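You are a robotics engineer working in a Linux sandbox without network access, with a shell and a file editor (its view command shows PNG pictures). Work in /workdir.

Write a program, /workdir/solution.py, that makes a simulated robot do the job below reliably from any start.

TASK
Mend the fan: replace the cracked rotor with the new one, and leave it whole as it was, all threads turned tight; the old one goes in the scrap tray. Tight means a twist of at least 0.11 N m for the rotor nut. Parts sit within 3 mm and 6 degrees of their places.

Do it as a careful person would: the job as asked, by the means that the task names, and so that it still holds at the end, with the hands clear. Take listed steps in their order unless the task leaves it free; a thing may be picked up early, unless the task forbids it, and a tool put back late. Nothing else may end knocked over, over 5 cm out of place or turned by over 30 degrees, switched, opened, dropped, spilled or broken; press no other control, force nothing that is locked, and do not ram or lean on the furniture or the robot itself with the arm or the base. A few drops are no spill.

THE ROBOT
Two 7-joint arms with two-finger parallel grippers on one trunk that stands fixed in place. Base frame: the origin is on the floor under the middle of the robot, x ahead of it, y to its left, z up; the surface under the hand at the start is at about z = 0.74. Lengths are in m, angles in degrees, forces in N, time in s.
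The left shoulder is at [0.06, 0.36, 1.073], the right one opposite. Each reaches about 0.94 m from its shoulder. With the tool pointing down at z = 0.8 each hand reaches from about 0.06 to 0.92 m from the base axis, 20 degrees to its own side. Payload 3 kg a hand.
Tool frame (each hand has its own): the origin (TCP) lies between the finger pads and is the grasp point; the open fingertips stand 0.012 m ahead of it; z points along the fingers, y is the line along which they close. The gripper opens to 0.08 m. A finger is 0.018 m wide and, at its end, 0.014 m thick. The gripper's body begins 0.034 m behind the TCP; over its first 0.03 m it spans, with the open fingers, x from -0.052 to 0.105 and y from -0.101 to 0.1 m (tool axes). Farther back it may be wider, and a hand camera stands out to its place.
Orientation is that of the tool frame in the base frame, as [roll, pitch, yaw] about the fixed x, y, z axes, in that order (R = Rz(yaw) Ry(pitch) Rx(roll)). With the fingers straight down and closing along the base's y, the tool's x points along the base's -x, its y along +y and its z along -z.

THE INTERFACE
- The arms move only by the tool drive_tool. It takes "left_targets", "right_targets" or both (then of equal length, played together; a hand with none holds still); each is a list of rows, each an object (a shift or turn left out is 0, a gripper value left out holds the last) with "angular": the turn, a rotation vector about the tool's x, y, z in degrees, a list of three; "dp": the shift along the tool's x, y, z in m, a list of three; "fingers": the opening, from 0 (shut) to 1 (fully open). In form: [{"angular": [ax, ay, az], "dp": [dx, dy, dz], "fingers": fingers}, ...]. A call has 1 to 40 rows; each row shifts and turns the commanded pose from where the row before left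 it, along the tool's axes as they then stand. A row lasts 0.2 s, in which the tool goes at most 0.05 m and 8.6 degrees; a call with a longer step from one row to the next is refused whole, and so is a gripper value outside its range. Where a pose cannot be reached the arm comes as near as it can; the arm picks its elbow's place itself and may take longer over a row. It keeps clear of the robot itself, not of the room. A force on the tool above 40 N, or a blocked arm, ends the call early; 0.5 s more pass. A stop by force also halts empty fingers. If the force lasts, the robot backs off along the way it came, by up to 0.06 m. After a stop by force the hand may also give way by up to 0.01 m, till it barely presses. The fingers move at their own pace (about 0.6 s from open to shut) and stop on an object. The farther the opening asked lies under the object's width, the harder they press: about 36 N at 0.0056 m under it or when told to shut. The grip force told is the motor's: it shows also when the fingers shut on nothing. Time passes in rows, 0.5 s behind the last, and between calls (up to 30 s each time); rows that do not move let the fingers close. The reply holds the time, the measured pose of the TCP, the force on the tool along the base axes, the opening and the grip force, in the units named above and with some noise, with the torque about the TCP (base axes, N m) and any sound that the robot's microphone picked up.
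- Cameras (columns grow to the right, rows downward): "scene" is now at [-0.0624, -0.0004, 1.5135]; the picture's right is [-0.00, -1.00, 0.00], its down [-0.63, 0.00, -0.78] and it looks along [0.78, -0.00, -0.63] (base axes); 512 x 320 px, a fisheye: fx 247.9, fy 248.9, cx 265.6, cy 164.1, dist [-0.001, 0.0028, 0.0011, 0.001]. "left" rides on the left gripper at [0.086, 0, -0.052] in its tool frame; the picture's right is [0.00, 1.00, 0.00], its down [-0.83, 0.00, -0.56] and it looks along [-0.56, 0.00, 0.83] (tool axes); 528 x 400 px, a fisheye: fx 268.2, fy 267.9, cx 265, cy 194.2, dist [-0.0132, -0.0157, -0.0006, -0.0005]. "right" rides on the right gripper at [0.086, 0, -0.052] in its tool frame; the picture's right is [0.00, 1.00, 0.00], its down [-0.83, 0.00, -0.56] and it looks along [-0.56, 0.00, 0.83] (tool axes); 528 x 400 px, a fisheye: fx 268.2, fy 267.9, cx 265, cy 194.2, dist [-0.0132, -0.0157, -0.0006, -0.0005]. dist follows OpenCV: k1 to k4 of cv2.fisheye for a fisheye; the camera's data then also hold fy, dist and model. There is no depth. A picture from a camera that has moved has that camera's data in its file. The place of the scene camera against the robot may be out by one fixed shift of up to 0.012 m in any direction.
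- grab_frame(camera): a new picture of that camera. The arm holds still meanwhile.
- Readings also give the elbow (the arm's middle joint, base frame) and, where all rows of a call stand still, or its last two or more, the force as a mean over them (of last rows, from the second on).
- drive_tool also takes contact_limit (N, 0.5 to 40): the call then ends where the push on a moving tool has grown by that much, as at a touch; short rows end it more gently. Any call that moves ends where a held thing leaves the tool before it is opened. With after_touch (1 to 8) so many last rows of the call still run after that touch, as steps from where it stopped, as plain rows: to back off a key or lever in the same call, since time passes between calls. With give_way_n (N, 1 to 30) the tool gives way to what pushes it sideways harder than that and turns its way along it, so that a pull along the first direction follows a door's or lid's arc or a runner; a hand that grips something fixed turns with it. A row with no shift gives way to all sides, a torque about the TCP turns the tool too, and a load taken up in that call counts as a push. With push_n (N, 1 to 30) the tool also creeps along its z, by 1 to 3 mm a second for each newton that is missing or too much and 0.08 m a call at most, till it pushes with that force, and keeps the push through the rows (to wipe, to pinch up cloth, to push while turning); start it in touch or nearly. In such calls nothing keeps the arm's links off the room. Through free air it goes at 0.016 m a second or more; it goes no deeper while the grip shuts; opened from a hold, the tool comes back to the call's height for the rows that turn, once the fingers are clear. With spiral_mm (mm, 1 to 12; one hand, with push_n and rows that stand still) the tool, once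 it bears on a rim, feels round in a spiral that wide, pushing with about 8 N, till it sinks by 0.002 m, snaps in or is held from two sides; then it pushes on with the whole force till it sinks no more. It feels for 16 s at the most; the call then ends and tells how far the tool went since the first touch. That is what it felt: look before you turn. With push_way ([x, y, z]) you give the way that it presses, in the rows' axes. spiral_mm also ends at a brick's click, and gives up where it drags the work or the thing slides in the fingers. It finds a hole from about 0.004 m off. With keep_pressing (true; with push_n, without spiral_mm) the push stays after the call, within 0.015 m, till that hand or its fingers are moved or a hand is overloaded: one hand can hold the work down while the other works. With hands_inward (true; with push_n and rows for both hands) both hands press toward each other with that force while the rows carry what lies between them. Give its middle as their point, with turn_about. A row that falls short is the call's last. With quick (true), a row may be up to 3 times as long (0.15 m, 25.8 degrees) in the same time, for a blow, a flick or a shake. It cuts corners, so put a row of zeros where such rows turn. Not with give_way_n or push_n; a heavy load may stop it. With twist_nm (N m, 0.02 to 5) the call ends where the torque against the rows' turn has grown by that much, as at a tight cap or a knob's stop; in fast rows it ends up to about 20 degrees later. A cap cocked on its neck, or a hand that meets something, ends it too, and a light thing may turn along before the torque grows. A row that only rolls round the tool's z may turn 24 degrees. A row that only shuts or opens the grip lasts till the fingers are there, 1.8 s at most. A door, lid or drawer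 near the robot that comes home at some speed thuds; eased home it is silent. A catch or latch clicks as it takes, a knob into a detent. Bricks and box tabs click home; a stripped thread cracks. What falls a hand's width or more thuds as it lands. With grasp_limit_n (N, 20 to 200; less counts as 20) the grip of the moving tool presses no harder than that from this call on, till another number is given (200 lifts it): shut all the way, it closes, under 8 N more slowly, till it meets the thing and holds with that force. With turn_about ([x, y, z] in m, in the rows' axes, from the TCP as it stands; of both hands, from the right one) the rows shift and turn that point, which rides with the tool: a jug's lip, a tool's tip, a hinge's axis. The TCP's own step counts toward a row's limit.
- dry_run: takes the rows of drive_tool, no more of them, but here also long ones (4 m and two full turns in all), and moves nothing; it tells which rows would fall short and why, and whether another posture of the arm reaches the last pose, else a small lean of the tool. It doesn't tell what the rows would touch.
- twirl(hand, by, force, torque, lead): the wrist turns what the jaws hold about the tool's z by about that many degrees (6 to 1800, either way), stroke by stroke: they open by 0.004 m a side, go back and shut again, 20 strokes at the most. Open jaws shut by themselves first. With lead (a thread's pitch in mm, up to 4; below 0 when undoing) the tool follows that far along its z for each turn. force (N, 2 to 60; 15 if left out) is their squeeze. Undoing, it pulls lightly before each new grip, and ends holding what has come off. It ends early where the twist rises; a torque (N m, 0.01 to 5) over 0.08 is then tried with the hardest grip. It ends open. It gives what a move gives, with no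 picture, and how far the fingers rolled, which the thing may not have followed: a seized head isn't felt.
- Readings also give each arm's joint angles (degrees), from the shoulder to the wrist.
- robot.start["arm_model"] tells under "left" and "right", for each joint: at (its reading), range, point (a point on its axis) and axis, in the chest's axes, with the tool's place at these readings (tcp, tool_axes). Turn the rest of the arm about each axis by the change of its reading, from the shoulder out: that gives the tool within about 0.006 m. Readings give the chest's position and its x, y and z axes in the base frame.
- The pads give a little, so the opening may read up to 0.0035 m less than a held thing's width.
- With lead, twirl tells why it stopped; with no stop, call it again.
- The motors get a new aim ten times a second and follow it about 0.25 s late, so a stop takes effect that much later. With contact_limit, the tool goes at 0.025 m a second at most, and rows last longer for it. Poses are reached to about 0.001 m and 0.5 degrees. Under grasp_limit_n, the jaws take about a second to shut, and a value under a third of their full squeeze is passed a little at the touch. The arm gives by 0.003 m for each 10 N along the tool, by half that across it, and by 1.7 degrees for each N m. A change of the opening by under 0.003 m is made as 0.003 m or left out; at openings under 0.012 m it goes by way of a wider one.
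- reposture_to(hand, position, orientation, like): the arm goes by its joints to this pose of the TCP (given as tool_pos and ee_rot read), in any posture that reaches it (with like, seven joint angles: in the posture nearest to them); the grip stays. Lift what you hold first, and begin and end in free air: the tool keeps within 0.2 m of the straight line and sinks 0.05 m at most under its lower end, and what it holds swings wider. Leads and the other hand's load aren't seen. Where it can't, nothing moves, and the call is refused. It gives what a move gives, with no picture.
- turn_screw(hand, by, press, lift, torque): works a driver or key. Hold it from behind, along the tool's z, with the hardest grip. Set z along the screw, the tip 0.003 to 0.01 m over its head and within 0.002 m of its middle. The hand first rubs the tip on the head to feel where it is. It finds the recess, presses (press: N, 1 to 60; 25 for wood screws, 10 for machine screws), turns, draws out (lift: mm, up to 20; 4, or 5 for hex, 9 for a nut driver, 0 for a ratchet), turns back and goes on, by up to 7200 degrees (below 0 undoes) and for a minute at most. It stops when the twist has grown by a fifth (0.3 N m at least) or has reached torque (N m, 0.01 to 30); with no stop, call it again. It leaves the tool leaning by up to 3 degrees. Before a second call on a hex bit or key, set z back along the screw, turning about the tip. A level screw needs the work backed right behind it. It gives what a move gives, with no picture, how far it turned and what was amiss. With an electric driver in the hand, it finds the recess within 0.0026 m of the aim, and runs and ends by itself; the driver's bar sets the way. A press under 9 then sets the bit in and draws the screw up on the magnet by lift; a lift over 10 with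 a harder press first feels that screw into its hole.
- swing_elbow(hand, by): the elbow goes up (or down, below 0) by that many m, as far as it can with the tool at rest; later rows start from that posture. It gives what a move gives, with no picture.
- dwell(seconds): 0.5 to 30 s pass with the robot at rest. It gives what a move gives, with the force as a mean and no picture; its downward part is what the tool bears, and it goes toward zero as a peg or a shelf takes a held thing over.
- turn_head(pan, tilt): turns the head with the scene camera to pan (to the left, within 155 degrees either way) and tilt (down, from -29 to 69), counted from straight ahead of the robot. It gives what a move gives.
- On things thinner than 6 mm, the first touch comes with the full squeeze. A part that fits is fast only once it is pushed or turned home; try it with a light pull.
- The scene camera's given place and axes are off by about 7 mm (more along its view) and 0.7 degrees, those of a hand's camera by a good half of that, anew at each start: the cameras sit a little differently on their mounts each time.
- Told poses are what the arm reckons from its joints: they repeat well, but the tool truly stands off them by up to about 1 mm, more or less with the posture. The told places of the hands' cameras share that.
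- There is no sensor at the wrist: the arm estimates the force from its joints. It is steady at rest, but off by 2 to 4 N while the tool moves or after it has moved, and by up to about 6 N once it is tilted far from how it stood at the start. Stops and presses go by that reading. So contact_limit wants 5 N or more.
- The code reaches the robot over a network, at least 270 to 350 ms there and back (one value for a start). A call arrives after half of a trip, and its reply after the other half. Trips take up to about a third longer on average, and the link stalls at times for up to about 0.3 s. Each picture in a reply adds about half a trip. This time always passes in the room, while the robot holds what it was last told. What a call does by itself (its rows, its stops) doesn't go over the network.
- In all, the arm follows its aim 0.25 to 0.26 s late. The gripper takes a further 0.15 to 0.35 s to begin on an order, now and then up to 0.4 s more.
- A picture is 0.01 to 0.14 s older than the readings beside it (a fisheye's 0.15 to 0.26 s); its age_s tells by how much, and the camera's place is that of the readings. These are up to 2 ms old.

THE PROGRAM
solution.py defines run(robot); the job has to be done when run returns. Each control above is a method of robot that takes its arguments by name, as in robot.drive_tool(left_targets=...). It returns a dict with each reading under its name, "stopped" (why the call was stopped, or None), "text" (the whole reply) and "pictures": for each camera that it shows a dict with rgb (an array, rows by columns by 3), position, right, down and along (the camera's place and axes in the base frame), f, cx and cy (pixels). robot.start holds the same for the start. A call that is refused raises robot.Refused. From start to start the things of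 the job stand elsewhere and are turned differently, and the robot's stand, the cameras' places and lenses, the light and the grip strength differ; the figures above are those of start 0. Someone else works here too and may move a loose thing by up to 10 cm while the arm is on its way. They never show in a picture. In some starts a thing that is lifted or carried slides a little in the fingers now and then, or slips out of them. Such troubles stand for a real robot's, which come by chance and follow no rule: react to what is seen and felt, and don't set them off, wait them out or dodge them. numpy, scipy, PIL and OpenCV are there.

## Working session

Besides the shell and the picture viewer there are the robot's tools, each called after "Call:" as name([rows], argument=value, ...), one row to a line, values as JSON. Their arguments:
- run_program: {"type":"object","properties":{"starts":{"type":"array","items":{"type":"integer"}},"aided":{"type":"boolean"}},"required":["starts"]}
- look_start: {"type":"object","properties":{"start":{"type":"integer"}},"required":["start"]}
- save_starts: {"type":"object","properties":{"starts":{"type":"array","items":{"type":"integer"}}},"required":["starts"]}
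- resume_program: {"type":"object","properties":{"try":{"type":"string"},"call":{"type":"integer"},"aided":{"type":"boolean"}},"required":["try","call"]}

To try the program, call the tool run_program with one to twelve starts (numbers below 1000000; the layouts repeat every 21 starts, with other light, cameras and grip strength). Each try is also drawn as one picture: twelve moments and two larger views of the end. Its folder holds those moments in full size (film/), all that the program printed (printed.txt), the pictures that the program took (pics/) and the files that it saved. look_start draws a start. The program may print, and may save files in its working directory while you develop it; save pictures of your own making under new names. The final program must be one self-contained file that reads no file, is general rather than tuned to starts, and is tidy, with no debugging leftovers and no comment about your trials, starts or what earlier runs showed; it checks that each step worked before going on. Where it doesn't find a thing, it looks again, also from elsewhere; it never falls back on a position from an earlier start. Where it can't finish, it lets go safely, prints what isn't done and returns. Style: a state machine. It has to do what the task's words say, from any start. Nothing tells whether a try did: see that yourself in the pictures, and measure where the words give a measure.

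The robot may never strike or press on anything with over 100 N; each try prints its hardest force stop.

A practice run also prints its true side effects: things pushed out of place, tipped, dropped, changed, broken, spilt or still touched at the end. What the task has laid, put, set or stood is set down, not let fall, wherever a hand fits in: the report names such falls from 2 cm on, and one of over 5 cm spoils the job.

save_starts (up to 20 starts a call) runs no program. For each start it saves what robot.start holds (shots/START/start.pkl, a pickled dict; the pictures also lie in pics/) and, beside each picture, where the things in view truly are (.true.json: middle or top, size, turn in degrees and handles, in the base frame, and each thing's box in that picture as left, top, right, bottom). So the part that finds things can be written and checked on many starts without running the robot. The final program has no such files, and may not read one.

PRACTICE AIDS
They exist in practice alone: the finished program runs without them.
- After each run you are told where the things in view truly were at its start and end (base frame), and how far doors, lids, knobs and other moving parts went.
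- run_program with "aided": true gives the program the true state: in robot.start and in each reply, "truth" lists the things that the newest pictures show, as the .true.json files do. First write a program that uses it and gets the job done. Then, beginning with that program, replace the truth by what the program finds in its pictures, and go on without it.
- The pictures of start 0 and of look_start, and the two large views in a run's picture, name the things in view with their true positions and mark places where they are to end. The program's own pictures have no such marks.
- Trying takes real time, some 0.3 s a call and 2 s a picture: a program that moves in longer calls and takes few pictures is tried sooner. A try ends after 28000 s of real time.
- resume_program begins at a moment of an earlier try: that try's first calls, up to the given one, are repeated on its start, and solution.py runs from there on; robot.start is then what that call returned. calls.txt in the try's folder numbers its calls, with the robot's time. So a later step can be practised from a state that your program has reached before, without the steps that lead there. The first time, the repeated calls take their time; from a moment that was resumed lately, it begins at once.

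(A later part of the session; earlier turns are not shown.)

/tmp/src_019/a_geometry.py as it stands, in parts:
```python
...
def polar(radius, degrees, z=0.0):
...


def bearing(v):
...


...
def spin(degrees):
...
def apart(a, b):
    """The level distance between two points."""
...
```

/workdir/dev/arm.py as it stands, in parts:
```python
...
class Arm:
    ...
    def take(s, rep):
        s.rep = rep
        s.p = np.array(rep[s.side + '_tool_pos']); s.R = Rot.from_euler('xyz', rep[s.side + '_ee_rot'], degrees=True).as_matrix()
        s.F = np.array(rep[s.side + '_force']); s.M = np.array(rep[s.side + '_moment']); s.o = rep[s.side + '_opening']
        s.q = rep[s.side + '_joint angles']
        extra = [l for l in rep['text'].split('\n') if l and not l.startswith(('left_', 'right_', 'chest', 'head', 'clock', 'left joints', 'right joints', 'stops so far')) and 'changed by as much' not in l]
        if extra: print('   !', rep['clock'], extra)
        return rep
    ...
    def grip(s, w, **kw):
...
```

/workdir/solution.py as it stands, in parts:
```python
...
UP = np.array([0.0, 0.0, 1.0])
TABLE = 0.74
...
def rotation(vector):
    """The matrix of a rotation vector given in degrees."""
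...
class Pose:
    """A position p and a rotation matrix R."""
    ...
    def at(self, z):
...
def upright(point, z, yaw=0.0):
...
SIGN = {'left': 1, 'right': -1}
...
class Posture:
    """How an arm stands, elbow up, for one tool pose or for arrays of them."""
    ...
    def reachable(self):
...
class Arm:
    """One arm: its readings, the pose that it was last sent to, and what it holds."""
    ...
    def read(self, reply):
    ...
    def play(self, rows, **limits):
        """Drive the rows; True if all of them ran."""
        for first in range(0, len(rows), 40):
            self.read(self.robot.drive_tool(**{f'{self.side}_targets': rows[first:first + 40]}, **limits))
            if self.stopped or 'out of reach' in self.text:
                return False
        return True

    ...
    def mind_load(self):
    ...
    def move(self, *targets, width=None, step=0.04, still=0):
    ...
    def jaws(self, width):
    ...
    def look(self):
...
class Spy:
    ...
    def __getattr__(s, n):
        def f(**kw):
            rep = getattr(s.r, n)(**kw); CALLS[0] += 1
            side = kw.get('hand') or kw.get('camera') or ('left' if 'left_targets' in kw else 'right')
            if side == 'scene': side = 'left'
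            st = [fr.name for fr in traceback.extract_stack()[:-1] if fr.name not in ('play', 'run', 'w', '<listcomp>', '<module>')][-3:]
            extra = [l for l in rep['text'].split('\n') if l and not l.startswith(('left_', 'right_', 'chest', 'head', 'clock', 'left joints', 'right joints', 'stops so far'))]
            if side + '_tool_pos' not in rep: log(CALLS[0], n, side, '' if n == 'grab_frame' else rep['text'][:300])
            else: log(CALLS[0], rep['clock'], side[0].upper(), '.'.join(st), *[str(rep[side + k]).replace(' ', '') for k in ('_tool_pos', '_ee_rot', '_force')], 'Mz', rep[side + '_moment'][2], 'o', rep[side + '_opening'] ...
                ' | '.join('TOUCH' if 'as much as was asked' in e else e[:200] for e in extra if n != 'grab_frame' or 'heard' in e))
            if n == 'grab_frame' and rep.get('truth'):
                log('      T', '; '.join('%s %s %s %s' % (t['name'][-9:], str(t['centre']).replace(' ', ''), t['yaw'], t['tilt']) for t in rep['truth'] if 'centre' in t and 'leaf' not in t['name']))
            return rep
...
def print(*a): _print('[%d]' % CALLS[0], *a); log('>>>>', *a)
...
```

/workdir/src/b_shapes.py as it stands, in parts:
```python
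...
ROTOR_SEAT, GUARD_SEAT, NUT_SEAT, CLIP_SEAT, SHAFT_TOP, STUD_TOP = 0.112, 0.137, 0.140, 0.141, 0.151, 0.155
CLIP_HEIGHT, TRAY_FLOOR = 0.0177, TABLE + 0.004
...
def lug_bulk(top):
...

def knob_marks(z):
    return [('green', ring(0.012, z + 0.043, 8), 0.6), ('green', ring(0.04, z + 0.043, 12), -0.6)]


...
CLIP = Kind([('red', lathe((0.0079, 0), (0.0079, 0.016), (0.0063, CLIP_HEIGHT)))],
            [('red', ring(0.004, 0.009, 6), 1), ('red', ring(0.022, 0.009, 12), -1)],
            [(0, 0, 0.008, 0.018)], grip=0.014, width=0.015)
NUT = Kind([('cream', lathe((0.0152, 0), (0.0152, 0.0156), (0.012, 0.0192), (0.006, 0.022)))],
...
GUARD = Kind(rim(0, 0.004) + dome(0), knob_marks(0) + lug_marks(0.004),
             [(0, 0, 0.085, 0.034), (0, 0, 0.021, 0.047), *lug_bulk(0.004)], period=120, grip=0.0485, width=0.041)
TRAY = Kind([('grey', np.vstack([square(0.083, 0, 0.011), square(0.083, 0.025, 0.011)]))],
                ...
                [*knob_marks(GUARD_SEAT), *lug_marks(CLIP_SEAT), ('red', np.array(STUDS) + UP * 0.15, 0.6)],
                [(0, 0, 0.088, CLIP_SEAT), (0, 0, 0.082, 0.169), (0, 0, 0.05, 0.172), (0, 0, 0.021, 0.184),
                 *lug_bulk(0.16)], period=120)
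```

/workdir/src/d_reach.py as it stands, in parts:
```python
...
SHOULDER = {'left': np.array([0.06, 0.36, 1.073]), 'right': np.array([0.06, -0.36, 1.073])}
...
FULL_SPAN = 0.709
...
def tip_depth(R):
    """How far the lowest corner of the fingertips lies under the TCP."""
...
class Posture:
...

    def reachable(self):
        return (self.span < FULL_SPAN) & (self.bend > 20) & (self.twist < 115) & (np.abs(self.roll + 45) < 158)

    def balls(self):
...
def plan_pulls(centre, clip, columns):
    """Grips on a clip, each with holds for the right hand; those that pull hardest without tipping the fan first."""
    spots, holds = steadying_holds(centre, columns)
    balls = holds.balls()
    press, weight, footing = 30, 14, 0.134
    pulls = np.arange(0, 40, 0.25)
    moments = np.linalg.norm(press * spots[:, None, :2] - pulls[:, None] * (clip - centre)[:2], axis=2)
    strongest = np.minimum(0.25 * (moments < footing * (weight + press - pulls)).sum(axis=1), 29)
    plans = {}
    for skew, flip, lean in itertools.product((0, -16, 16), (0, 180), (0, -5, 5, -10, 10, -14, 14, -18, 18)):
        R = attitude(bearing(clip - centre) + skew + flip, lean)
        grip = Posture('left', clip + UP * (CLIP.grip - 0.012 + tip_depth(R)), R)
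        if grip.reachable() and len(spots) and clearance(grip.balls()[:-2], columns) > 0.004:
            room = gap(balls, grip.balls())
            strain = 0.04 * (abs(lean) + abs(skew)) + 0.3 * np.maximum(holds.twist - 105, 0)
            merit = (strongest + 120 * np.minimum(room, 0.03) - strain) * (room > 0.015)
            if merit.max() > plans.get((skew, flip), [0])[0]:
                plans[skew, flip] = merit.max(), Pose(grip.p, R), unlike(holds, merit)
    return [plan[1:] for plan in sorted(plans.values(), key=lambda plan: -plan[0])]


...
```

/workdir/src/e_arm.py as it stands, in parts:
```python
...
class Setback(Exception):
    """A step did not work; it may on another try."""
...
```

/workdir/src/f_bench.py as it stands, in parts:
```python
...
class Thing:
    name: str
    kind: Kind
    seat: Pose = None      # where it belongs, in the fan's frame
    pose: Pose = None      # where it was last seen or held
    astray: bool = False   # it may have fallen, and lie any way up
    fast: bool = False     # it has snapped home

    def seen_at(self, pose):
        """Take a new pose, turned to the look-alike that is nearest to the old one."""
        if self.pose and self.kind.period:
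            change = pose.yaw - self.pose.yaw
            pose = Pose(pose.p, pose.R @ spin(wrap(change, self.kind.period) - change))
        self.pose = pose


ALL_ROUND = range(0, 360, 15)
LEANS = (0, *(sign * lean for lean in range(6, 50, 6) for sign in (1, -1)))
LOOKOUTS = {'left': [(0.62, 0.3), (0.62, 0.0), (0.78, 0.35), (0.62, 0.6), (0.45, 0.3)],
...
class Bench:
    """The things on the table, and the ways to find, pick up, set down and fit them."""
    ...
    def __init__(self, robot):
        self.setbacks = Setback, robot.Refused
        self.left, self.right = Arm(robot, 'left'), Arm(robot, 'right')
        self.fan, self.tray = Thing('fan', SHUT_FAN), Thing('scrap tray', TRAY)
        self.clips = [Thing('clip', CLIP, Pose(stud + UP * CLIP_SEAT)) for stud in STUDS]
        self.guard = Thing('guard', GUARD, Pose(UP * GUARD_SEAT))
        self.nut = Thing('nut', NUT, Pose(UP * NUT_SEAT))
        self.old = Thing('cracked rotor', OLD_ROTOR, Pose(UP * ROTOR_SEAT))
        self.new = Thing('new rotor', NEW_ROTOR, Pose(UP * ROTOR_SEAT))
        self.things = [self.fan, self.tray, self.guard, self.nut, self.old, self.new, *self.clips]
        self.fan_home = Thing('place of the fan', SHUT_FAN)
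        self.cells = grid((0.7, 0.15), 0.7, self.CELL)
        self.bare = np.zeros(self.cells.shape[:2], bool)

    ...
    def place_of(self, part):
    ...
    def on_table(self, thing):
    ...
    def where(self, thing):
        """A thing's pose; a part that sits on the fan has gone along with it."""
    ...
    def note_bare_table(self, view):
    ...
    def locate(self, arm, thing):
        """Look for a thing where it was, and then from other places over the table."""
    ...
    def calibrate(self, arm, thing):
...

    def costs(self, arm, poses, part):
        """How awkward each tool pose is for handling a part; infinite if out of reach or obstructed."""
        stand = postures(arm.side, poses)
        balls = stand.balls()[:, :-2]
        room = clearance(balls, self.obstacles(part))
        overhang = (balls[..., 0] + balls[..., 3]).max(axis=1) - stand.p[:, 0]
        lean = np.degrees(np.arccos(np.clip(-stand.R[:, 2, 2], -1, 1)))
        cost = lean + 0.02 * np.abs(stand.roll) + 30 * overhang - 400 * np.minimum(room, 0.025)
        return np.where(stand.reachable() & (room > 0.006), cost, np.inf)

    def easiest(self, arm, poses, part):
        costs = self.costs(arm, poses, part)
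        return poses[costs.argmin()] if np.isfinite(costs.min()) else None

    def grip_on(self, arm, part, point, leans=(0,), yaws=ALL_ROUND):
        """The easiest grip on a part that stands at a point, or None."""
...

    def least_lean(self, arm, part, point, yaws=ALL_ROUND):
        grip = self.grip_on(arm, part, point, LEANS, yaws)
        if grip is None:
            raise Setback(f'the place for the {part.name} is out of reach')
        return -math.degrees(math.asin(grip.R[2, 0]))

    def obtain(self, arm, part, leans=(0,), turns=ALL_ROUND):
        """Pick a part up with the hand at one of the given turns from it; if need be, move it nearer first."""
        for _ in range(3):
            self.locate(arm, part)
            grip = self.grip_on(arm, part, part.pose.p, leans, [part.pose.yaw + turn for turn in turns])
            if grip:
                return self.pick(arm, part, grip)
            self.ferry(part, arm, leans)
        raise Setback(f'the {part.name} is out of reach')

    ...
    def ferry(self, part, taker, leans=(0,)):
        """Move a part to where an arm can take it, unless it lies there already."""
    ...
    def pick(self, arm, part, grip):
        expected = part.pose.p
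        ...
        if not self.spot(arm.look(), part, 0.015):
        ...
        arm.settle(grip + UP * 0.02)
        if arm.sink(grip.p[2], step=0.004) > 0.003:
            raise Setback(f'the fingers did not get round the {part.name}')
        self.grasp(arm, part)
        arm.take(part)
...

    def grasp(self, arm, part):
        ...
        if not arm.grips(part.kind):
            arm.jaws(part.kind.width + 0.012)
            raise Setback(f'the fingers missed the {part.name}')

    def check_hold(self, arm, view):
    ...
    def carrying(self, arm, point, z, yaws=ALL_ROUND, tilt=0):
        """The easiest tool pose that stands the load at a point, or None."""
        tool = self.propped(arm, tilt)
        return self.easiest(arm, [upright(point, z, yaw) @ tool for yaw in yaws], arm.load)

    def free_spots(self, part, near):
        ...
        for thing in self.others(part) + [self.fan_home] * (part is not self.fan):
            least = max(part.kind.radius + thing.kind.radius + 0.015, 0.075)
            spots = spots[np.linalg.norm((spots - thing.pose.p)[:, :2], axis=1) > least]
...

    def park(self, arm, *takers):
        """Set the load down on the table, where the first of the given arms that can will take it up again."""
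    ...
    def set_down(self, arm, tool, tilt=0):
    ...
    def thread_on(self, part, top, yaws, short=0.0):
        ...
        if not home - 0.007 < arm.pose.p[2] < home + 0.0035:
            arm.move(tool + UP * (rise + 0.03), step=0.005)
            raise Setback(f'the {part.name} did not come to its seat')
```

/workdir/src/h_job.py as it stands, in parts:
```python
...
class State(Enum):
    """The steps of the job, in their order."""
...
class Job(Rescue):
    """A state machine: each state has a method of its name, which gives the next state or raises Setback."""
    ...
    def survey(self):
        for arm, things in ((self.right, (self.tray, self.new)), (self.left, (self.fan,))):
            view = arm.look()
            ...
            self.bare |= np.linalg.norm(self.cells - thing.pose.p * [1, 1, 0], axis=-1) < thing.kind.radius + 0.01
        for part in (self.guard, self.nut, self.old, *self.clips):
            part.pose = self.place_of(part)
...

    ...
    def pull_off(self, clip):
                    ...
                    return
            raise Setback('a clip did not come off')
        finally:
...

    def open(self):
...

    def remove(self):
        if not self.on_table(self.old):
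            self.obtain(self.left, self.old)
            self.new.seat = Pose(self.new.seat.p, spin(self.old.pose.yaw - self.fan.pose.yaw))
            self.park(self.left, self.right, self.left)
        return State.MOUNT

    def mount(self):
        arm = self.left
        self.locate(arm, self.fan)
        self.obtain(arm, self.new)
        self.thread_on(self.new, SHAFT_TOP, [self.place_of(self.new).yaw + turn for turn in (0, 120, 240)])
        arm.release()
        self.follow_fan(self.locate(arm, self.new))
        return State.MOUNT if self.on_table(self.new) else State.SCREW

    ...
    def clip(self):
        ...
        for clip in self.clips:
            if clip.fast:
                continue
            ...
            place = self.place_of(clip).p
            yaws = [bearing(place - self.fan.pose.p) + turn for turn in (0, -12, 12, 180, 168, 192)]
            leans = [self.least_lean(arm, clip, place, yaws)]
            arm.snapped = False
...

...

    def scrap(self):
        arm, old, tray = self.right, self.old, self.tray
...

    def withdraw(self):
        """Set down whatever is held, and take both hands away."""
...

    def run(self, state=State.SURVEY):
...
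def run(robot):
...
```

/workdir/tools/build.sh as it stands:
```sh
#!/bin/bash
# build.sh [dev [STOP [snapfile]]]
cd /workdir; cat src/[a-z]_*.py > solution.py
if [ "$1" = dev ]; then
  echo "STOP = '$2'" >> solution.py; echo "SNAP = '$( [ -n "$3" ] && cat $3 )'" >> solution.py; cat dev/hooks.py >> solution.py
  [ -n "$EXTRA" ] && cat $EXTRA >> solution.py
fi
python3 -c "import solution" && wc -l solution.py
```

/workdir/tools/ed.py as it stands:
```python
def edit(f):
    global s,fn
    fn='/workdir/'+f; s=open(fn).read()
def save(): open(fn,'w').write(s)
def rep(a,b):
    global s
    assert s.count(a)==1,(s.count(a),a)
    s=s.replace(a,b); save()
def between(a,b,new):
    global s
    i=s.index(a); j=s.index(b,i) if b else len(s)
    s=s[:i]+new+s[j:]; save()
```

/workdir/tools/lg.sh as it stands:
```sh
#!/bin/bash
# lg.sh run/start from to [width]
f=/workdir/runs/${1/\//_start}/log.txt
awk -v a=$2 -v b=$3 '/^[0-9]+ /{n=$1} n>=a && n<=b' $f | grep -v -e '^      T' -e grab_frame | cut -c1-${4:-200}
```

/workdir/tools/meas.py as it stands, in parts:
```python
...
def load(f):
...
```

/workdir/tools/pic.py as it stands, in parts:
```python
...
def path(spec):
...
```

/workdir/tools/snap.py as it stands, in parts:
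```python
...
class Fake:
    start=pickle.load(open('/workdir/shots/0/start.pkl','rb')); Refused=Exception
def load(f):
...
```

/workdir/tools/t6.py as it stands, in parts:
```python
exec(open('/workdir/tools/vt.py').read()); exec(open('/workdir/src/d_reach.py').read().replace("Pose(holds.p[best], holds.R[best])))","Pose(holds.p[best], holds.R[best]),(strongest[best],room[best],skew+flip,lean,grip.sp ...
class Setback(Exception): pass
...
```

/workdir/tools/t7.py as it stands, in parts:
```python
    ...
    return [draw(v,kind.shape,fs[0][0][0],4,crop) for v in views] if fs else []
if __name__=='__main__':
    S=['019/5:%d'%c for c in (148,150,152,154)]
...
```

```bash
cd /workdir; python3 - <<'E'
exec(open('/workdir/tools/ed.py').read())
edit('src/h_job.py')
between("        for arm, things in ((self.right","        for part in (self.guard, self.nut","""        left_view, right_view = self.left.look(), self.right.look()
        self.note_bare_table(left_view)
        self.note_bare_table(right_view)
        self.spot(left_view, self.fan, 0.5, TABLE)
        self.calibrate(self.left, self.fan)
        self.fan_home.pose = self.fan.pose
        for thing in (self.tray, self.new):
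            if not self.spot(right_view, thing, 0.5, TABLE):
                self.locate(self.right, thing)
        for thing in (self.fan, self.tray, self.new):
            self.bare |= np.linalg.norm(self.cells - thing.pose.p * [1, 1, 0], axis=-1) < thing.kind.radius + 0.01
""")
edit('src/f_bench.py')
rep("""        if arm.sink(grip.p[2], step=0.004) > 0.003:
""","""        if arm.sink(grip.p[2], step=0.004) > 0.003:
            part.astray = True
""")
rep("""            arm.jaws(part.kind.width + 0.012)
""","""            arm.jaws(part.kind.width + 0.012)
            part.astray = True
""")
rep("""            arm.move(tool + UP * (rise + 0.03), step=0.005)
""","""            arm.move(tool + UP * (rise + 0.03), step=0.005)
            part.astray = True
""")
E
tools/build.sh
cat > tools/fake.py <<'E'
# flow/planning smoke test with perfect senses: fake.py start...
import sys,json,pickle,time,traceback; sys.path.insert(0,'/workdir')
import solution as S
from solution import *
class R:
    class Refused(Exception): pass
    def __init__(s,n):
        s.start=pickle.load(open(f'/workdir/shots/{n}/start.pkl','rb')); s.n=0; s.rows=0
        s.P={k:Pose(s.start[k+'_tool_pos'],Rotation.from_euler('xyz',s.start[k+'_ee_rot'],degrees=True).as_matrix()) for k in SIGN}; s.o={k:0.08 for k in SIGN}
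    def rep(s):
        d={'text':'snap'}
        for k,P in s.P.items():
            d.update({k+'_tool_pos':P.p,k+'_ee_rot':Rotation.from_matrix(P.R).as_euler('xyz',degrees=True),k+'_force':[0,0,0],k+'_moment':[0,0,.5],k+'_opening':s.o[k],k+'_grasp_force':0,k+'_joint angles':[0]*6+[float(Posture(k,P.p,P.R).roll)]})
        return d
    def drive_tool(s,**kw):
        s.n+=1
        for k in SIGN:
            bad=0
            for r in kw.get(k+'_targets',[]):
                s.rows+=1
                assert np.linalg.norm(r.get('dp',0))<=0.05 and np.linalg.norm(r.get('angular',0))<=8.6,r
                s.P[k]=s.P[k]@Pose(r.get('dp',[0,0,0]),rotation(r.get('angular',[0,0,0])))
                if 'fingers' in r: assert 0<=r['fingers']<=1; s.o[k]=r['fingers']*0.08
                p=Posture(k,s.P[k].p,s.P[k].R)
                if not p.reachable(): bad=(s.P[k].p.round(3),*[round(float(x),3) for x in (p.span,p.bend,p.twist,p.roll)])
            if bad: print('   unreachable',k,bad,[f.name for f in traceback.extract_stack()[-7:-2]])
        return s.rep()
    def dry_run(s,**k): return {'text':''}
    def dwell(s,**k): return s.rep()
    def twirl(s,by,**k):
        s.o['left']=0.029 if by<0 else 0.037
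        return {**s.rep(),'stopped':'come off' if by<0 else 'twist'}
def spot(s,view,t,r,z=None):
    if t.pose is None: t.pose=upright(TRUE[t.name],TABLE)
    return True
def grasp(s,arm,part): arm.robot.o[arm.side]=arm.opening=part.kind.width
def sink(s,z,beyond=0,step=0): s.move(s.aim.at(z)); return 0
_sd=Bench.set_down
def sd(s,arm,tool,tilt=0):
    p=arm.load; _sd(s,arm,tool,tilt); print('  ',arm.side[0],p.name,(p.pose.p-s.fan_home.pose.p)[:2].round(2),tilt or '',end=';')
Bench.spot=spot; Bench.grasp=grasp; Arm.sink=sink; Bench.set_down=sd
Arm.look=lambda s:None; Bench.note_bare_table=lambda s,v:None; Bench.check_hold=lambda s,a,v:a.mind_load()
Arm.bear_down=lambda s,t,f,stride:s.move(t)
S.fit=lambda v,sh,p,sl,m=None,reaches=0:(p,1,m)
def make(n):
    global TRUE
    T={t['name']:t['centre'] for c in ('scene','right','left') for t in json.load(open(f'/workdir/shots/{n}/pics/000_{c}.true.json'))['things'] if 'centre' in t}
    TRUE={'fan':np.array(T['scrap tray'])-(0.095,-0.4,0),'scrap tray':T['scrap tray'],'new rotor':T['new rotor']}
    r=R(n); j=Job(r); d=j.cells-TRUE['fan']
    j.bare=(d[...,0]>-0.21)&(d[...,0]<0.3)&(d[...,1]<0.57)&(d[...,1]>-0.65)
    return r,j
if __name__=='__main__':
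  for n in sys.argv[1:]:
    r,j=make(n); t=time.time(); print(n,TRUE['fan'][:2].round(2),TRUE['new rotor']); j.run(); print('   calls',r.n,'rows',r.rows,'cpu %.0f'%(time.time()-t))
E
timeout 550 python3 tools/fake.py 0 4 6 7 13 2>&1 | cut -c1-400
```

```text
1479 solution.py
0 [0.71 0.15] [0.751, -0.03, 0.754]
   r new rotor [-0.11 -0.22] ;   l clip [-0.03  0.24] ;   l clip [-0.03  0.32] ;   l clip [-0.11  0.24] ;   l guard [0.03 0.44] ;   l nut [0.05 0.26] ;   l cracked rotor [-0.11 -0.38] 10;Traceback (most recent call last):
  File "/workdir/tools/fake.py", line 54, in <module>
    r,j=make(n); t=time.time(); print(n,TRUE['fan'][:2].round(2),TRUE['new rotor']); j.run(); print('   calls',r.n,'rows',r.rows,'cpu %.0f'%(time.time()-t))
                                                                                     ~~~~~^^
  File "/workdir/solution.py", line 1467, in run
    self.recover()
    ~~~~~~~~~~~~^^
  File "/workdir/solution.py", line 1111, in recover
    self.search(part)
    ~~~~~~~~~~~^^^^^^
  File "/workdir/solution.py", line 1127, in search
    if self.claim(part, find_tumbled(views, part.kind, place, 0.25)):
                        ~~~~~~~~~~~~^^^^^^^^^^^^^^^^^^^^^^^^^^^^^^^
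  File "/workdir/solution.py", line 457, in find_tumbled
    for guess in tumbled_guesses(views, kind, near, radius)]
                 ~~~~~~~~~~~~~~~^^^^^^^^^^^^^^^^^^^^^^^^^^^
  File "/workdir/solution.py", line 418, in tumbled_guesses
    total, seen = sum(np.stack([view.from_above(tint, cells, z) for z in heights], axis=-1) for view in views)
                  ~~~^^^^^^^^^^^^^^^^^^^^^^^^^^^^^^^^^^^^^^^^^^^^^^^^^^^^^^^^^^^^^^^^^^^^^^^^^^^^^^^^^^^^^^^^^
  File "/workdir/solution.py", line 418, in <genexpr>
    total, seen = sum(np.stack([view.from_above(tint, cells, z) for z in heights], axis=-1) for view in views)
                                ^^^^^^^^^^^^^^^
AttributeError: 'NoneType' object has no attribute 'from_above'
```

```bash
cd /workdir; python3 - <<'E'
exec(open('/workdir/tools/ed.py').read())
edit('src/f_bench.py')
between("    def least_lean(","    def obtain(",'''    def leans_at(self, arm, part, point, yaws=ALL_ROUND):
        """The leans of the hand with which it can stand a part at a point."""
        return [lean for lean in LEANS if abs(lean) <= 30 and self.grip_on(arm, part, point, [lean], yaws)]

''')
rep("""        costs = self.costs(arm, poses, part)
        return poses[costs.argmin()] if np.isfinite(costs.min()) else None
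""","""        costs = self.costs(arm, poses, part) if poses else []
        return poses[np.argmin(costs)] if np.isfinite(costs).any() else None
""")
rep("thing.kind.radius + 0.015, 0.075)","thing.kind.radius + 0.015, 0.058)")
edit('src/h_job.py')
rep("leans = [self.least_lean(arm, clip, place, yaws)]","leans = self.leans_at(arm, clip, place, yaws)")
between("    def remove(","    def mount(",'''    def remove(self):
        left, right, old = self.left, self.right, self.old
        self.locate(left, old)
        if not self.on_table(old):
            self.new.seat = Pose(self.new.seat.p, spin(old.pose.yaw - self.fan.pose.yaw))
            if self.grip_on(right, old, old.pose.p + polar(0.005, 45), self.tray_leans()):
                self.calibrate(right, self.new)
                self.lay_in_tray()
            else:
                self.obtain(left, old)
                self.park(left, right, left)
        return State.MOUNT

''')
between("    def scrap(","    def withdraw(",'''    def tray_leans(self):
        return self.leans_at(self.right, self.old, self.tray.pose.p + (0.005, 0, 0))

    def lay_in_tray(self):
        arm = self.right
        self.locate(arm, self.tray)
        self.obtain(arm, self.old, self.tray_leans())
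        tool = self.carrying(arm, self.tray.pose.p, TRAY_FLOOR)
        if tool is None:
            raise Setback('the scrap tray is out of reach')
        self.set_down(arm, tool)
        self.old.done = True

    def scrap(self):
        arm, old, tray = self.right, self.old, self.tray
        if not old.done:
            self.ferry(old, arm, self.tray_leans())
            self.calibrate(arm, old)
            self.lay_in_tray()
        old.done = self.spot(self.locate(arm, tray), old, 0.02) and apart(old.pose.p, tray.pose.p) < 0.02
        if not old.done:
            raise Setback('the cracked rotor does not lie in the tray')
        return State.DONE

''')
s=s.replace('clip.fast','clip.done'); save()
edit('src/f_bench.py')
rep("    fast: bool = False     # it has snapped home","    done: bool = False     # it has been put where it is to stay")
E
tools/build.sh; (timeout 570 python3 tools/fake.py 0 4 6 7 13 15 20 > /tmp/f1 2>&1 & timeout 570 python3 tools/fake.py 1 2 5 11 14 16 18 >/tmp/f2 2>&1; wait); cat /tmp/f1 /tmp/f2 | sed 's/The fan is mended.*//' | cut -c1-330
```

```text
1493 solution.py
0 [0.71 0.15] [0.751, -0.03, 0.754]
   r new rotor [-0.11 -0.22] ;   l clip [-0.03  0.24] ;   l clip [-0.03  0.3 ] ;   l clip [-0.09  0.24] ;   l guard [-0.03  0.44] ;   l nut [0.03 0.24] ;   r cracked rotor [ 0.09 -0.4 ] ;
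   calls 175 rows 1386 cpu 13
Traceback (most recent call last):
  File "/workdir/tools/fake.py", line 54, in <module>
    r,j=make(n); t=time.time(); print(n,TRUE['fan'][:2].round(2),TRUE['new rotor']); j.run(); print('   calls',r.n,'rows',r.rows,'cpu %.0f'%(time.time()-t))
        ~~~~^^^
  File "/workdir/tools/fake.py", line 48, in make
    TRUE={'fan':np.array(T['scrap tray'])-(0.095,-0.4,0),'scrap tray':T['scrap tray'],'new rotor':T['new rotor']}
                         ~^^^^^^^^^^^^^^
KeyError: 'scrap tray'
Traceback (most recent call last):
  File "/workdir/tools/fake.py", line 54, in <module>
    r,j=make(n); t=time.time(); print(n,TRUE['fan'][:2].round(2),TRUE['new rotor']); j.run(); print('   calls',r.n,'rows',r.rows,'cpu %.0f'%(time.time()-t))
        ~~~~^^^
  File "/workdir/tools/fake.py", line 48, in make
    TRUE={'fan':np.array(T['scrap tray'])-(0.095,-0.4,0),'scrap tray':T['scrap tray'],'new rotor':T['new rotor']}
                         ~^^^^^^^^^^^^^^
KeyError: 'scrap tray'
```

```bash
cd /workdir; python3 - <<'E'
exec(open('/workdir/tools/ed.py').read())
edit('tools/fake.py')
rep("""    TRUE={'fan':np.array(T['scrap tray'])-(0.095,-0.4,0),'scrap tray':T['scrap tray'],'new rotor':T['new rotor']}""",
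"""    f=np.array(T['little desk fan'])+(0.011,0,0); TRUE={'fan':f,'scrap tray':f+(0.095,-0.4,0),'new rotor':T['new rotor']}""")
E
(timeout 570 python3 tools/fake.py 4 6 7 13 15 20 > /tmp/f1 2>&1 & timeout 570 python3 tools/fake.py 1 2 5 11 14 16 18 >/tmp/f2 2>&1; wait); cat /tmp/f1 /tmp/f2 | sed 's/The fan is mended.*//; s/   l clip \[[^]]*\] ;//g' | cut -c1-330
```

```text
4 [0.71 0.25] [0.896, 0.136, 0.754]
   l new rotor [-0.11 -0.18] ;   l guard [-0.05  0.44] ;   l nut [-0.11  0.26] ;   l cracked rotor [-0.11 -0.34] ;   r cracked rotor [ 0.09 -0.4 ] ;
   calls 195 rows 1474 cpu 11
6 [0.76 0.1 ] [0.695, -0.092, 0.754]
   l guard [-0.04  0.43] ;   l nut [-0.1   0.25] ;   unreachable right (array([0.76 , 0.1  , 0.923]), 0.709, 59.944, 0.827, 3.778) ['lay_in_tray', 'obtain', 'pick', 'travel', 'move']
   unreachable right (array([0.76 , 0.1  , 0.918]), 0.709, 59.445, 0.831, 3.785) ['lay_in_tray', 'obtain', 'pick', 'settle', 'feel']
   unreachable right (array([0.76 , 0.1  , 0.928]), 0.71, 60.46, 0.823, 3.771) ['remove', 'lay_in_tray', 'obtain', 'pick', 'move']
   r cracked rotor [ 0.09 -0.4 ] ;While trying to press the clips home: the clip is out of reach.
While trying to press the clips home: the clip is out of reach.
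While trying to press the clips home: the clip is out of reach.
While trying to press the clips home: the clip is out of reach.
While trying to press the clips home: the clip is out of reach.
While trying to press the clips home: the clip is out of reach.
While trying to press the clips home: the clip is out of reach.
While trying to press the clips home: the clip is out of reach.
Not done: press the clips home; lay the cracked rotor in the scrap tray.
   calls 400 rows 2360 cpu 14
7 [0.71 0.2 ] [0.817, -0.01, 0.754]
   l new rotor [-0.11 -0.21] ;   l guard [-0.05  0.43] ;   l nut [-0.11  0.25] ;   r cracked rotor [ 0.1 -0.4] ;
   calls 173 rows 1373 cpu 13
Traceback (most recent call last):
  File "/workdir/tools/fake.py", line 54, in <module>
    r,j=make(n); t=time.time(); print(n,TRUE['fan'][:2].round(2),TRUE['new rotor']); j.run(); print('   calls',r.n,'rows',r.rows,'cpu %.0f'%(time.time()-t))
        ~~~~^^^
  File "/workdir/tools/fake.py", line 48, in make
    f=np.array(T['little desk fan'])+(0.011,0,0); TRUE={'fan':f,'scrap tray':f+(0.095,-0.4,0),'new rotor':T['new rotor']}
               ~^^^^^^^^^^^^^^^^^^^
KeyError: 'little desk fan'
1 [0.76 0.1 ] [0.775, -0.111, 0.754]
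   r new rotor [-0.12 -0.19] ;   l guard [-0.04  0.43] ;   l nut [-0.1   0.25] ;   unreachable right (array([0.76 , 0.1  , 0.923]), 0.709, 59.944, 0.827, 3.778) ['lay_in_tray', 'obtain', 'pick', 'travel', 'move']
   unreachable right (array([0.76 , 0.1  , 0.918]), 0.709, 59.445, 0.831, 3.785) ['lay_in_tray', 'obtain', 'pick', 'settle', 'feel']
   unreachable right (array([0.76 , 0.1  , 0.928]), 0.71, 60.46, 0.823, 3.771) ['remove', 'lay_in_tray', 'obtain', 'pick', 'move']
   r cracked rotor [ 0.09 -0.4 ] ;While trying to press the clips home: the clip is out of reach.
While trying to press the clips home: the clip is out of reach.
While trying to press the clips home: the clip is out of reach.
While trying to press the clips home: the clip is out of reach.
While trying to press the clips home: the clip is out of reach.
While trying to press the clips home: the clip is out of reach.
While trying to press the clips home: the clip is out of reach.
While trying to press the clips home: the clip is out of reach.
Not done: press the clips home; lay the cracked rotor in the scrap tray.
   calls 412 rows 2440 cpu 14
2 [0.71 0.1 ] [0.755, -0.098, 0.754]
   r new rotor [-0.11 -0.21] ;   l guard [-0.05  0.43] ;   l nut [-0.11  0.25] ;   unreachable right (array([0.71 , 0.1  , 0.921]), 0.71, 74.101, 0.0, 20.287) ['lay_in_tray', 'obtain', 'pick', 'travel', 'move']
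   unreachable right (array([0.71 , 0.1  , 0.901]), 0.709, 71.926, 0.0, 20.287) ['lay_in_tray', 'obtain', 'pick', 'settle', 'feel']
   unreachable right (array([0.71 , 0.1  , 0.926]), 0.711, 74.692, 0.0, 20.287) ['remove', 'lay_in_tray', 'obtain', 'pick', 'move']
   r cracked rotor [ 0.09 -0.4 ] ;
   calls 175 rows 1374 cpu 14
5 [0.71 0.2 ] [0.697, 0.005, 0.754]
   l guard [-0.05  0.43] ;   l nut [0.03 0.25] ;   r cracked rotor [ 0.1 -0.4] ;
   calls 163 rows 1322 cpu 13
11 [0.76 0.15] [0.804, -0.042, 0.754]
   r new rotor [-0.12 -0.22] ;   l guard [-0.04  0.44] ;   l nut [-0.1   0.24] ;   r cracked rotor [ 0.09 -0.4 ] ;While trying to press the clips home: the clip is out of reach.
While trying to press the clips home: the clip is out of reach.
While trying to press the clips home: the clip is out of reach.
While trying to press the clips home: the clip is out of reach.
While trying to press the clips home: the clip is out of reach.
While trying to press the clips home: the clip is out of reach.
While trying to press the clips home: the clip is out of reach.
While trying to press the clips home: the clip is out of reach.
Not done: press the clips home; lay the cracked rotor in the scrap tray.
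   calls 411 rows 2346 cpu 14
14 [0.71 0.2 ] [0.707, -0.008, 0.754]
   l guard [-0.05  0.43] ;   l nut [0.03 0.25] ;   r cracked rotor [ 0.1 -0.4] ;
   calls 163 rows 1316 cpu 12
16 [0.71 0.15] [0.684, -0.057, 0.754]
   l guard [-0.05  0.44] ;   l nut [-0.09  0.3 ] ;   r cracked rotor [ 0.1 -0.4] ;
   calls 163 rows 1282 cpu 14
18 [0.71 0.15] [0.816, -0.042, 0.754]
   r new rotor [-0.11 -0.22] ;   l guard [-0.05  0.44] ;   l nut [-0.09  0.3 ] ;   r cracked rotor [ 0.1 -0.4] ;
   calls 175 rows 1381 cpu 14
```

```bash
cd /workdir; python3 - <<'E'
exec(open('/workdir/tools/ed.py').read())
edit('tools/fake.py')
rep("f=np.array(T['little desk fan'])+(0.011,0,0);","f=np.array(T['little desk fan'])+(0.011,0,0) if 'little desk fan' in T else np.array(T['scrap tray'])-(0.095,-0.4,0);")
edit('src/b_shapes.py')
rep("""def knob_marks(z):""","""def dome_bulk(z):
    return [(0, 0, 0.088, z + 0.004), (0, 0, 0.082, z + 0.032), (0, 0, 0.05, z + 0.035), (0, 0, 0.021, z + 0.047)]


def knob_marks(z):""")
rep("[(0, 0, 0.085, 0.034), (0, 0, 0.021, 0.047), *lug_bulk(0.004)]","dome_bulk(0) + lug_bulk(0.004)")
rep("""[(0, 0, 0.088, CLIP_SEAT), (0, 0, 0.082, 0.169), (0, 0, 0.05, 0.172), (0, 0, 0.021, 0.184),
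                 *lug_bulk(0.16)]""","dome_bulk(GUARD_SEAT) + lug_bulk(0.16)")
edit('src/f_bench.py')
rep("""        cost = lean + 0.02 * np.abs(stand.roll) + 30 * overhang - 400 * np.minimum(room, 0.025)
        return np.where(stand.reachable() & (room > 0.006), cost, np.inf)
""","""        stretch = np.maximum(stand.span - 0.698, 0)
        cost = lean + 0.02 * np.abs(stand.roll) + 30 * overhang + 1500 * stretch - 400 * np.minimum(room, 0.025)
        above = Posture(arm.side, stand.p + UP * 0.05, stand.R)
        return np.where(stand.reachable() & above.reachable() & (room > 0.006), cost, np.inf)
""")
E
tools/build.sh; cat > /tmp/a.py <<'E'
exec(open('/workdir/tools/fake.py').read().split("if __name__")[0])
r,j=make(6)
for fx,fy in ((0.76,0.10),(0.77,0.10),(0.76,0.15),(0.78,0.15),(0.76,0.2),(0.76,0.25),(0.71,0.1)):
  for yaw in (-5,0,5):
    j.fan.pose=upright((fx,fy),TABLE,yaw); j.guard.pose=j.place_of(j.guard); c=j.clips[2]; p=j.place_of(c).p
    print(fx,fy,yaw,'%.3f'%apart(p,SHOULDER['left']),j.leans_at(j.left,c,p,[bearing(p-j.fan.pose.p)+t for t in (0,-16,16,180,164,196)]),end='   ')
  print()
E
python3 /tmp/a.py; tools/lg.sh 019/4 24 42 170
```

```text
1498 solution.py
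0.76 0.1 -5 0.820 []   0.76 0.1 0 0.825 [-12]   0.76 0.1 5 0.830 [-12, -18]   
0.77 0.1 -5 0.829 []   0.77 0.1 0 0.834 []   0.77 0.1 5 0.839 [-18]   
0.76 0.15 -5 0.800 [-18]   0.76 0.15 0 0.806 []   0.76 0.15 5 0.811 [-6, -12]   
0.78 0.15 -5 0.819 [-18]   0.78 0.15 0 0.824 []   0.78 0.15 5 0.829 [-12]   
0.76 0.2 -5 0.783 [0, -12, -18]   0.76 0.2 0 0.789 [0, -18]   0.76 0.2 5 0.794 []   
0.76 0.25 -5 0.768 [0, -6, -12, -18]   0.76 0.25 0 0.774 [0, -6, -12, -18]   0.76 0.25 5 0.780 [0, -18]   
0.71 0.1 -5 0.775 [0, -6, -18]   0.71 0.1 0 0.780 [0, -6, -12]   0.71 0.1 5 0.785 [0, -6, -12, -18]   
      mount left [0.7, 2.9, -2.68] [-0.35, 0.19, 0.11] [0.7091 0.2503 0.74  ] yaw -0.2 tilt 0.0 q 0.82
==== STATE FETCH
25 59.8 L look_at.travel.move [0.8016,0.1576,0.9981] [-179.8,-0.1,164.8] [-1.2,1.1,0.1] Mz 0.03 o 0.0801 g 0.0 
      spot new rotor True [0.9013 0.1359 0.74  ] yaw 56.4 tilt 0.0 q 1.00
27 63.9 L look_at.travel.move [0.6845,0.2547,0.9979] [-179.8,-0.1,170.3] [-0.9,1.4,0.0] Mz -0.19 o 0.0801 g 0.1 
      spot fan True [0.7092 0.2502 0.74  ] yaw -0.2 tilt 0.0 q 0.83
29 66.4 L slide_fan.travel.move [0.7092,0.2509,0.9446] [-179.9,0.1,-174.6] [-0.2,2.2,1.2] Mz 0.05 o 0.063 g 0.0 
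30 68.3 L make_way.slide_fan.feel [0.7098,0.2505,0.9237] [-179.9,0.1,-174.7] [-0.6,0.9,2.9] Mz -0.02 o 0.063 g 0.2 
31 70.3 L slide_fan.grasp.jaws [0.7095,0.2505,0.9244] [-179.9,0.1,-174.7] [-1.1,1.3,3.5] Mz -0.09 o 0.0409 g 35.0 
32 75.8 L make_way.slide_fan.move [0.7005,0.3465,0.9284] [-179.5,0.1,-174.8] [-4.4,-6.3,10.2] Mz -0.02 o 0.0409 g 34.9 
33 78.3 L slide_fan.release.jaws [0.6999,0.3425,0.9269] [-179.7,0.1,-174.8] [0.1,-2.7,-0.5] Mz -0.04 o 0.0536 g 2.3 
34 79.6 L slide_fan.release.move [0.6995,0.3512,0.9529] [-179.7,0.2,-174.8] [-0.4,0.9,-0.8] Mz 0.0 o 0.0528 g 0.0 
35 81.5 L look_at.travel.move [0.6744,0.3516,0.9981] [-180.0,0.0,179.2] [1.1,0.9,-1.2] Mz -0.09 o 0.0801 g 0.1 
      spot fan True [0.6997 0.3349 0.74  ] yaw -0.5 tilt 0.0 q 0.85
37 85.2 L look_at.travel.move [0.8028,0.1634,0.9973] [179.9,-0.3,165.2] [0.5,1.7,0.3] Mz -0.08 o 0.0801 g 0.0 
      spot new rotor True [0.9013 0.1358 0.74  ] yaw 56.5 tilt 0.0 q 1.00
39 92.4 L pick.travel.move [0.9011,0.137,0.8096] [-180.0,-42.2,15.0] [-0.5,2.8,0.1] Mz -0.18 o 0.0592 g 0.0 
      spot new rotor False [0.9013 0.1358 0.74  ] yaw 56.5 tilt 0.0 q 0.97
>>>> While trying to bring the new rotor within reach: the new rotor is no longer where it was.
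==== STATE FETCH
41 99.5 L look_at.travel.move [0.8031,0.1628,0.998] [179.9,0.2,165.1] [-1.0,0.2,0.5] Mz -0.09 o 0.0801 g 0.1 
      spot new rotor True [0.9012 0.1358 0.74  ] yaw 56.5 tilt 0.0 q 0.99
```

```bash
cd /workdir; python3 - <<'E'
import pickle
print([ (j['at'],j['range']) for j in pickle.load(open('/workdir/shots/0/start.pkl','rb'))['arm_model']['left']['joints']])
exec(open('/workdir/tools/ed.py').read())
edit('src/b_shapes.py')
rep("grip=0.014, width=0.015","grip=0.02, width=0.015")
edit('src/d_reach.py')
rep("(CLIP.grip - 0.012 + tip_depth(R))","(0.002 + tip_depth(R))")
edit('src/f_bench.py')
rep("for lean in range(6, 50, 6) for","for lean in (3, 6, 9, 12, 15, 18, 24, 30, 36, 42, 48) for")
edit('src/h_job.py')
rep("for turn in (0, -12, 12, 180, 168, 192)]","for turn in (0, -9, 9, -18, 18, 180, 171, 189, 162, 198)]")
E
tools/build.sh; sed -i 's/(0,-16,16,180,164,196)/(0,-9,9,-18,18,180,171,189,162,198)/' /tmp/a.py; python3 /tmp/a.py
```

```text
1498 solution.py
0.76 0.1 -5 0.820 [-18]   0.76 0.1 0 0.825 [-12, -18]   0.76 0.1 5 0.830 [-12, -18]   
0.77 0.1 -5 0.829 []   0.77 0.1 0 0.834 [-18]   0.77 0.1 5 0.839 [-18]   
0.76 0.15 -5 0.800 [-12, -18]   0.76 0.15 0 0.806 [-6, -18]   0.76 0.15 5 0.811 [-6, -12, -18]   
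0.78 0.15 -5 0.819 [-18]   0.78 0.15 0 0.824 []   0.78 0.15 5 0.829 [-12, -18]   
0.76 0.2 -5 0.783 [0, -6, -12, -18]   0.76 0.2 0 0.789 [0, -12, -18]   0.76 0.2 5 0.794 [-6, -18]   
0.76 0.25 -5 0.768 [0, -6, -12, -18]   0.76 0.25 0 0.774 [0, -6, -12, -18]   0.76 0.25 5 0.780 [0, -6, -18]   
0.71 0.1 -5 0.775 [0, -6, -18]   0.71 0.1 0 0.780 [0, -6, -12, -18]   0.71 0.1 5 0.785 [0, -6, -12, -18]   Traceback (most recent call last):
  File "<stdin>", line 2, in <module>
KeyError: 'joints'
```

```bash
cd /workdir; python3 - <<'E'
import pickle
exec(open('/workdir/tools/ed.py').read())
edit('src/b_shapes.py')
rep("grip=0.014, width=0.015","grip=0.02, width=0.015")
edit('src/d_reach.py')
rep("(CLIP.grip - 0.012 + tip_depth(R))","(0.002 + tip_depth(R))")
edit('src/f_bench.py')
rep("for lean in range(6, 50, 6) for","for lean in (3, 6, 9, 12, 15, 18, 24, 30, 36, 42, 48) for")
edit('src/h_job.py')
rep("for turn in (0, -12, 12, 180, 168, 192)]","for turn in (0, -9, 9, -18, 18, 180, 171, 189, 162, 198)]")
print(pickle.load(open('/workdir/shots/0/start.pkl','rb'))['arm_model']['left']['range'])
E
tools/build.sh; python3 /tmp/a.py
```

```text
[[-164.0, 164.0], [-99.0, 99.0], [-164.0, 164.0], [6.0, 174.0], [-164.0, 164.0], [-33.0, 179.0], [-209.0, 119.0]]
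1498 solution.py
0.76 0.1 -5 0.820 [9, -18, -24]   0.76 0.1 0 0.825 [-12, -15, -18, -24]   0.76 0.1 5 0.830 [-12, -15, -18, -24]   
0.77 0.1 -5 0.829 [-24]   0.77 0.1 0 0.834 [-15, -18]   0.77 0.1 5 0.839 [-15, -18, -24]   
0.76 0.15 -5 0.800 [3, 6, 9, -12, -15, -18, -24]   0.76 0.15 0 0.806 [6, -6, 9, -9, -18, -24]   0.76 0.15 5 0.811 [6, -6, 9, -9, -12, -15, -18, -24]   
0.78 0.15 -5 0.819 [9, -18, -24]   0.78 0.15 0 0.824 [-24]   0.78 0.15 5 0.829 [-12, -15, -18]   
0.76 0.2 -5 0.783 [0, 3, -3, 6, -6, 9, -9, -12, -15, -18, -24]   0.76 0.2 0 0.789 [0, 3, 6, 9, -15, -18, -24]   0.76 0.2 5 0.794 [3, -3, 6, -6, 9, -9, -24]   
0.76 0.25 -5 0.768 [0, 3, -3, 6, -6, 9, -9, -12, -15, -18, -24]   0.76 0.25 0 0.774 [0, 3, -3, 6, -6, 9, -9, -12, -15, -18, -24]   0.76 0.25 5 0.780 [0, 3, -3, 6, 9, -15, -18, -24]   
0.71 0.1 -5 0.775 [0, 3, -3, 6, -6, 9, -18, -24]   0.71 0.1 0 0.780 [0, 3, -3, 6, -6, 9, -9, -12, -15, -18, -24]   0.71 0.1 5 0.785 [0, 3, -3, 6, -6, 9, -9, -12, -15, -18, -24]   
```

```bash
cd /workdir; python3 - <<'E'
exec(open('/workdir/tools/ed.py').read())
edit('src/d_reach.py')
rep("""    def reachable(self):
        return (self.span < FULL_SPAN) & (self.bend > 20) & (self.twist < 115) & (np.abs(self.roll + 45) < 158)
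""","""    def reachable(self, barely=False):
        span, roll = (FULL_SPAN + 0.002, 160) if barely else (FULL_SPAN, 158)
        return (self.span < span) & (self.bend > 20) & (self.twist < 115) & (np.abs(self.roll + 45) < roll)
""")
edit('src/f_bench.py')
rep("def costs(self, arm, poses, part):","def costs(self, arm, poses, part, barely=False):")
rep("stand.reachable() & above.reachable() & (room > 0.006)","stand.reachable(barely) & above.reachable(barely) & (room > (0.003 if barely else 0.006))")
rep("def easiest(self, arm, poses, part):","def easiest(self, arm, poses, part, barely=False):")
rep("self.costs(arm, poses, part) if poses","self.costs(arm, poses, part, barely) if poses")
rep("for yaw in yaws], arm.load)","for yaw in yaws], arm.load, barely=True)")
E
tools/build.sh; (timeout 570 python3 tools/fake.py 6 13 15 20 3 8 17 > /tmp/f1 2>&1 & timeout 570 python3 tools/fake.py 1 2 11 9 10 12 19 >/tmp/f2 2>&1; wait); cat /tmp/f1 /tmp/f2 | sed 's/The fan is mended.*//; s/   l \(clip\|nut\|guard\) \[[^]]*\] ;//g' | cut -c1-230
```

```text
1499 solution.py
6 [0.76 0.1 ] [0.695, -0.092, 0.754]
   r cracked rotor [ 0.09 -0.4 ] ;
   calls 163 rows 1432 cpu 13
Traceback (most recent call last):
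  File "/workdir/tools/fake.py", line 54, in <module>
    r,j=make(n); t=time.time(); print(n,TRUE['fan'][:2].round(2),TRUE['new rotor']); j.run(); print('   calls',r.n,'rows',r.rows,'cpu %.0f'%(time.time()-t))
        ~~~~^^^
  File "/workdir/tools/fake.py", line 48, in make
    f=np.array(T['little desk fan'])+(0.011,0,0) if 'little desk fan' in T else np.array(T['scrap tray'])-(0.095,-0.4,0); TRUE={'fan':f,'scrap tray':f+(0.095,-0.4,0),'new rotor':T['new rotor']}
                                                                                         ~^^^^^^^^^^^^^^
KeyError: 'scrap tray'
1 [0.76 0.1 ] [0.775, -0.111, 0.754]
   r new rotor [-0.12 -0.19] ;   r cracked rotor [ 0.09 -0.4 ] ;
   calls 175 rows 1512 cpu 12
2 [0.71 0.1 ] [0.755, -0.098, 0.754]
   r new rotor [-0.11 -0.21] ;   r cracked rotor [ 0.09 -0.4 ] ;
   calls 175 rows 1379 cpu 14
11 [0.76 0.15] [0.804, -0.042, 0.754]
   r new rotor [-0.12 -0.22] ;   r cracked rotor [ 0.1 -0.4] ;
   calls 175 rows 1414 cpu 12
9 [0.71 0.1 ] [0.811, -0.11, 0.754]
   r new rotor [-0.11 -0.21] ;   r cracked rotor [ 0.09 -0.4 ] ;
   calls 175 rows 1377 cpu 14
10 [0.71 0.15] [0.831, -0.064, 0.754]
   r new rotor [-0.11 -0.22] ;   r cracked rotor [ 0.09 -0.4 ] ;
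   calls 175 rows 1369 cpu 15
12 [0.71 0.1 ] [0.765, -0.092, 0.754]
   r new rotor [-0.11 -0.21] ;   r cracked rotor [ 0.09 -0.4 ] ;
   calls 175 rows 1387 cpu 14
19 [0.71 0.15] [0.645, -0.037, 0.754]
   r cracked rotor [ 0.1 -0.4] ;
   calls 163 rows 1269 cpu 14
```

```bash
cd /workdir; tools/build.sh dev
```

```text
1576 solution.py
```

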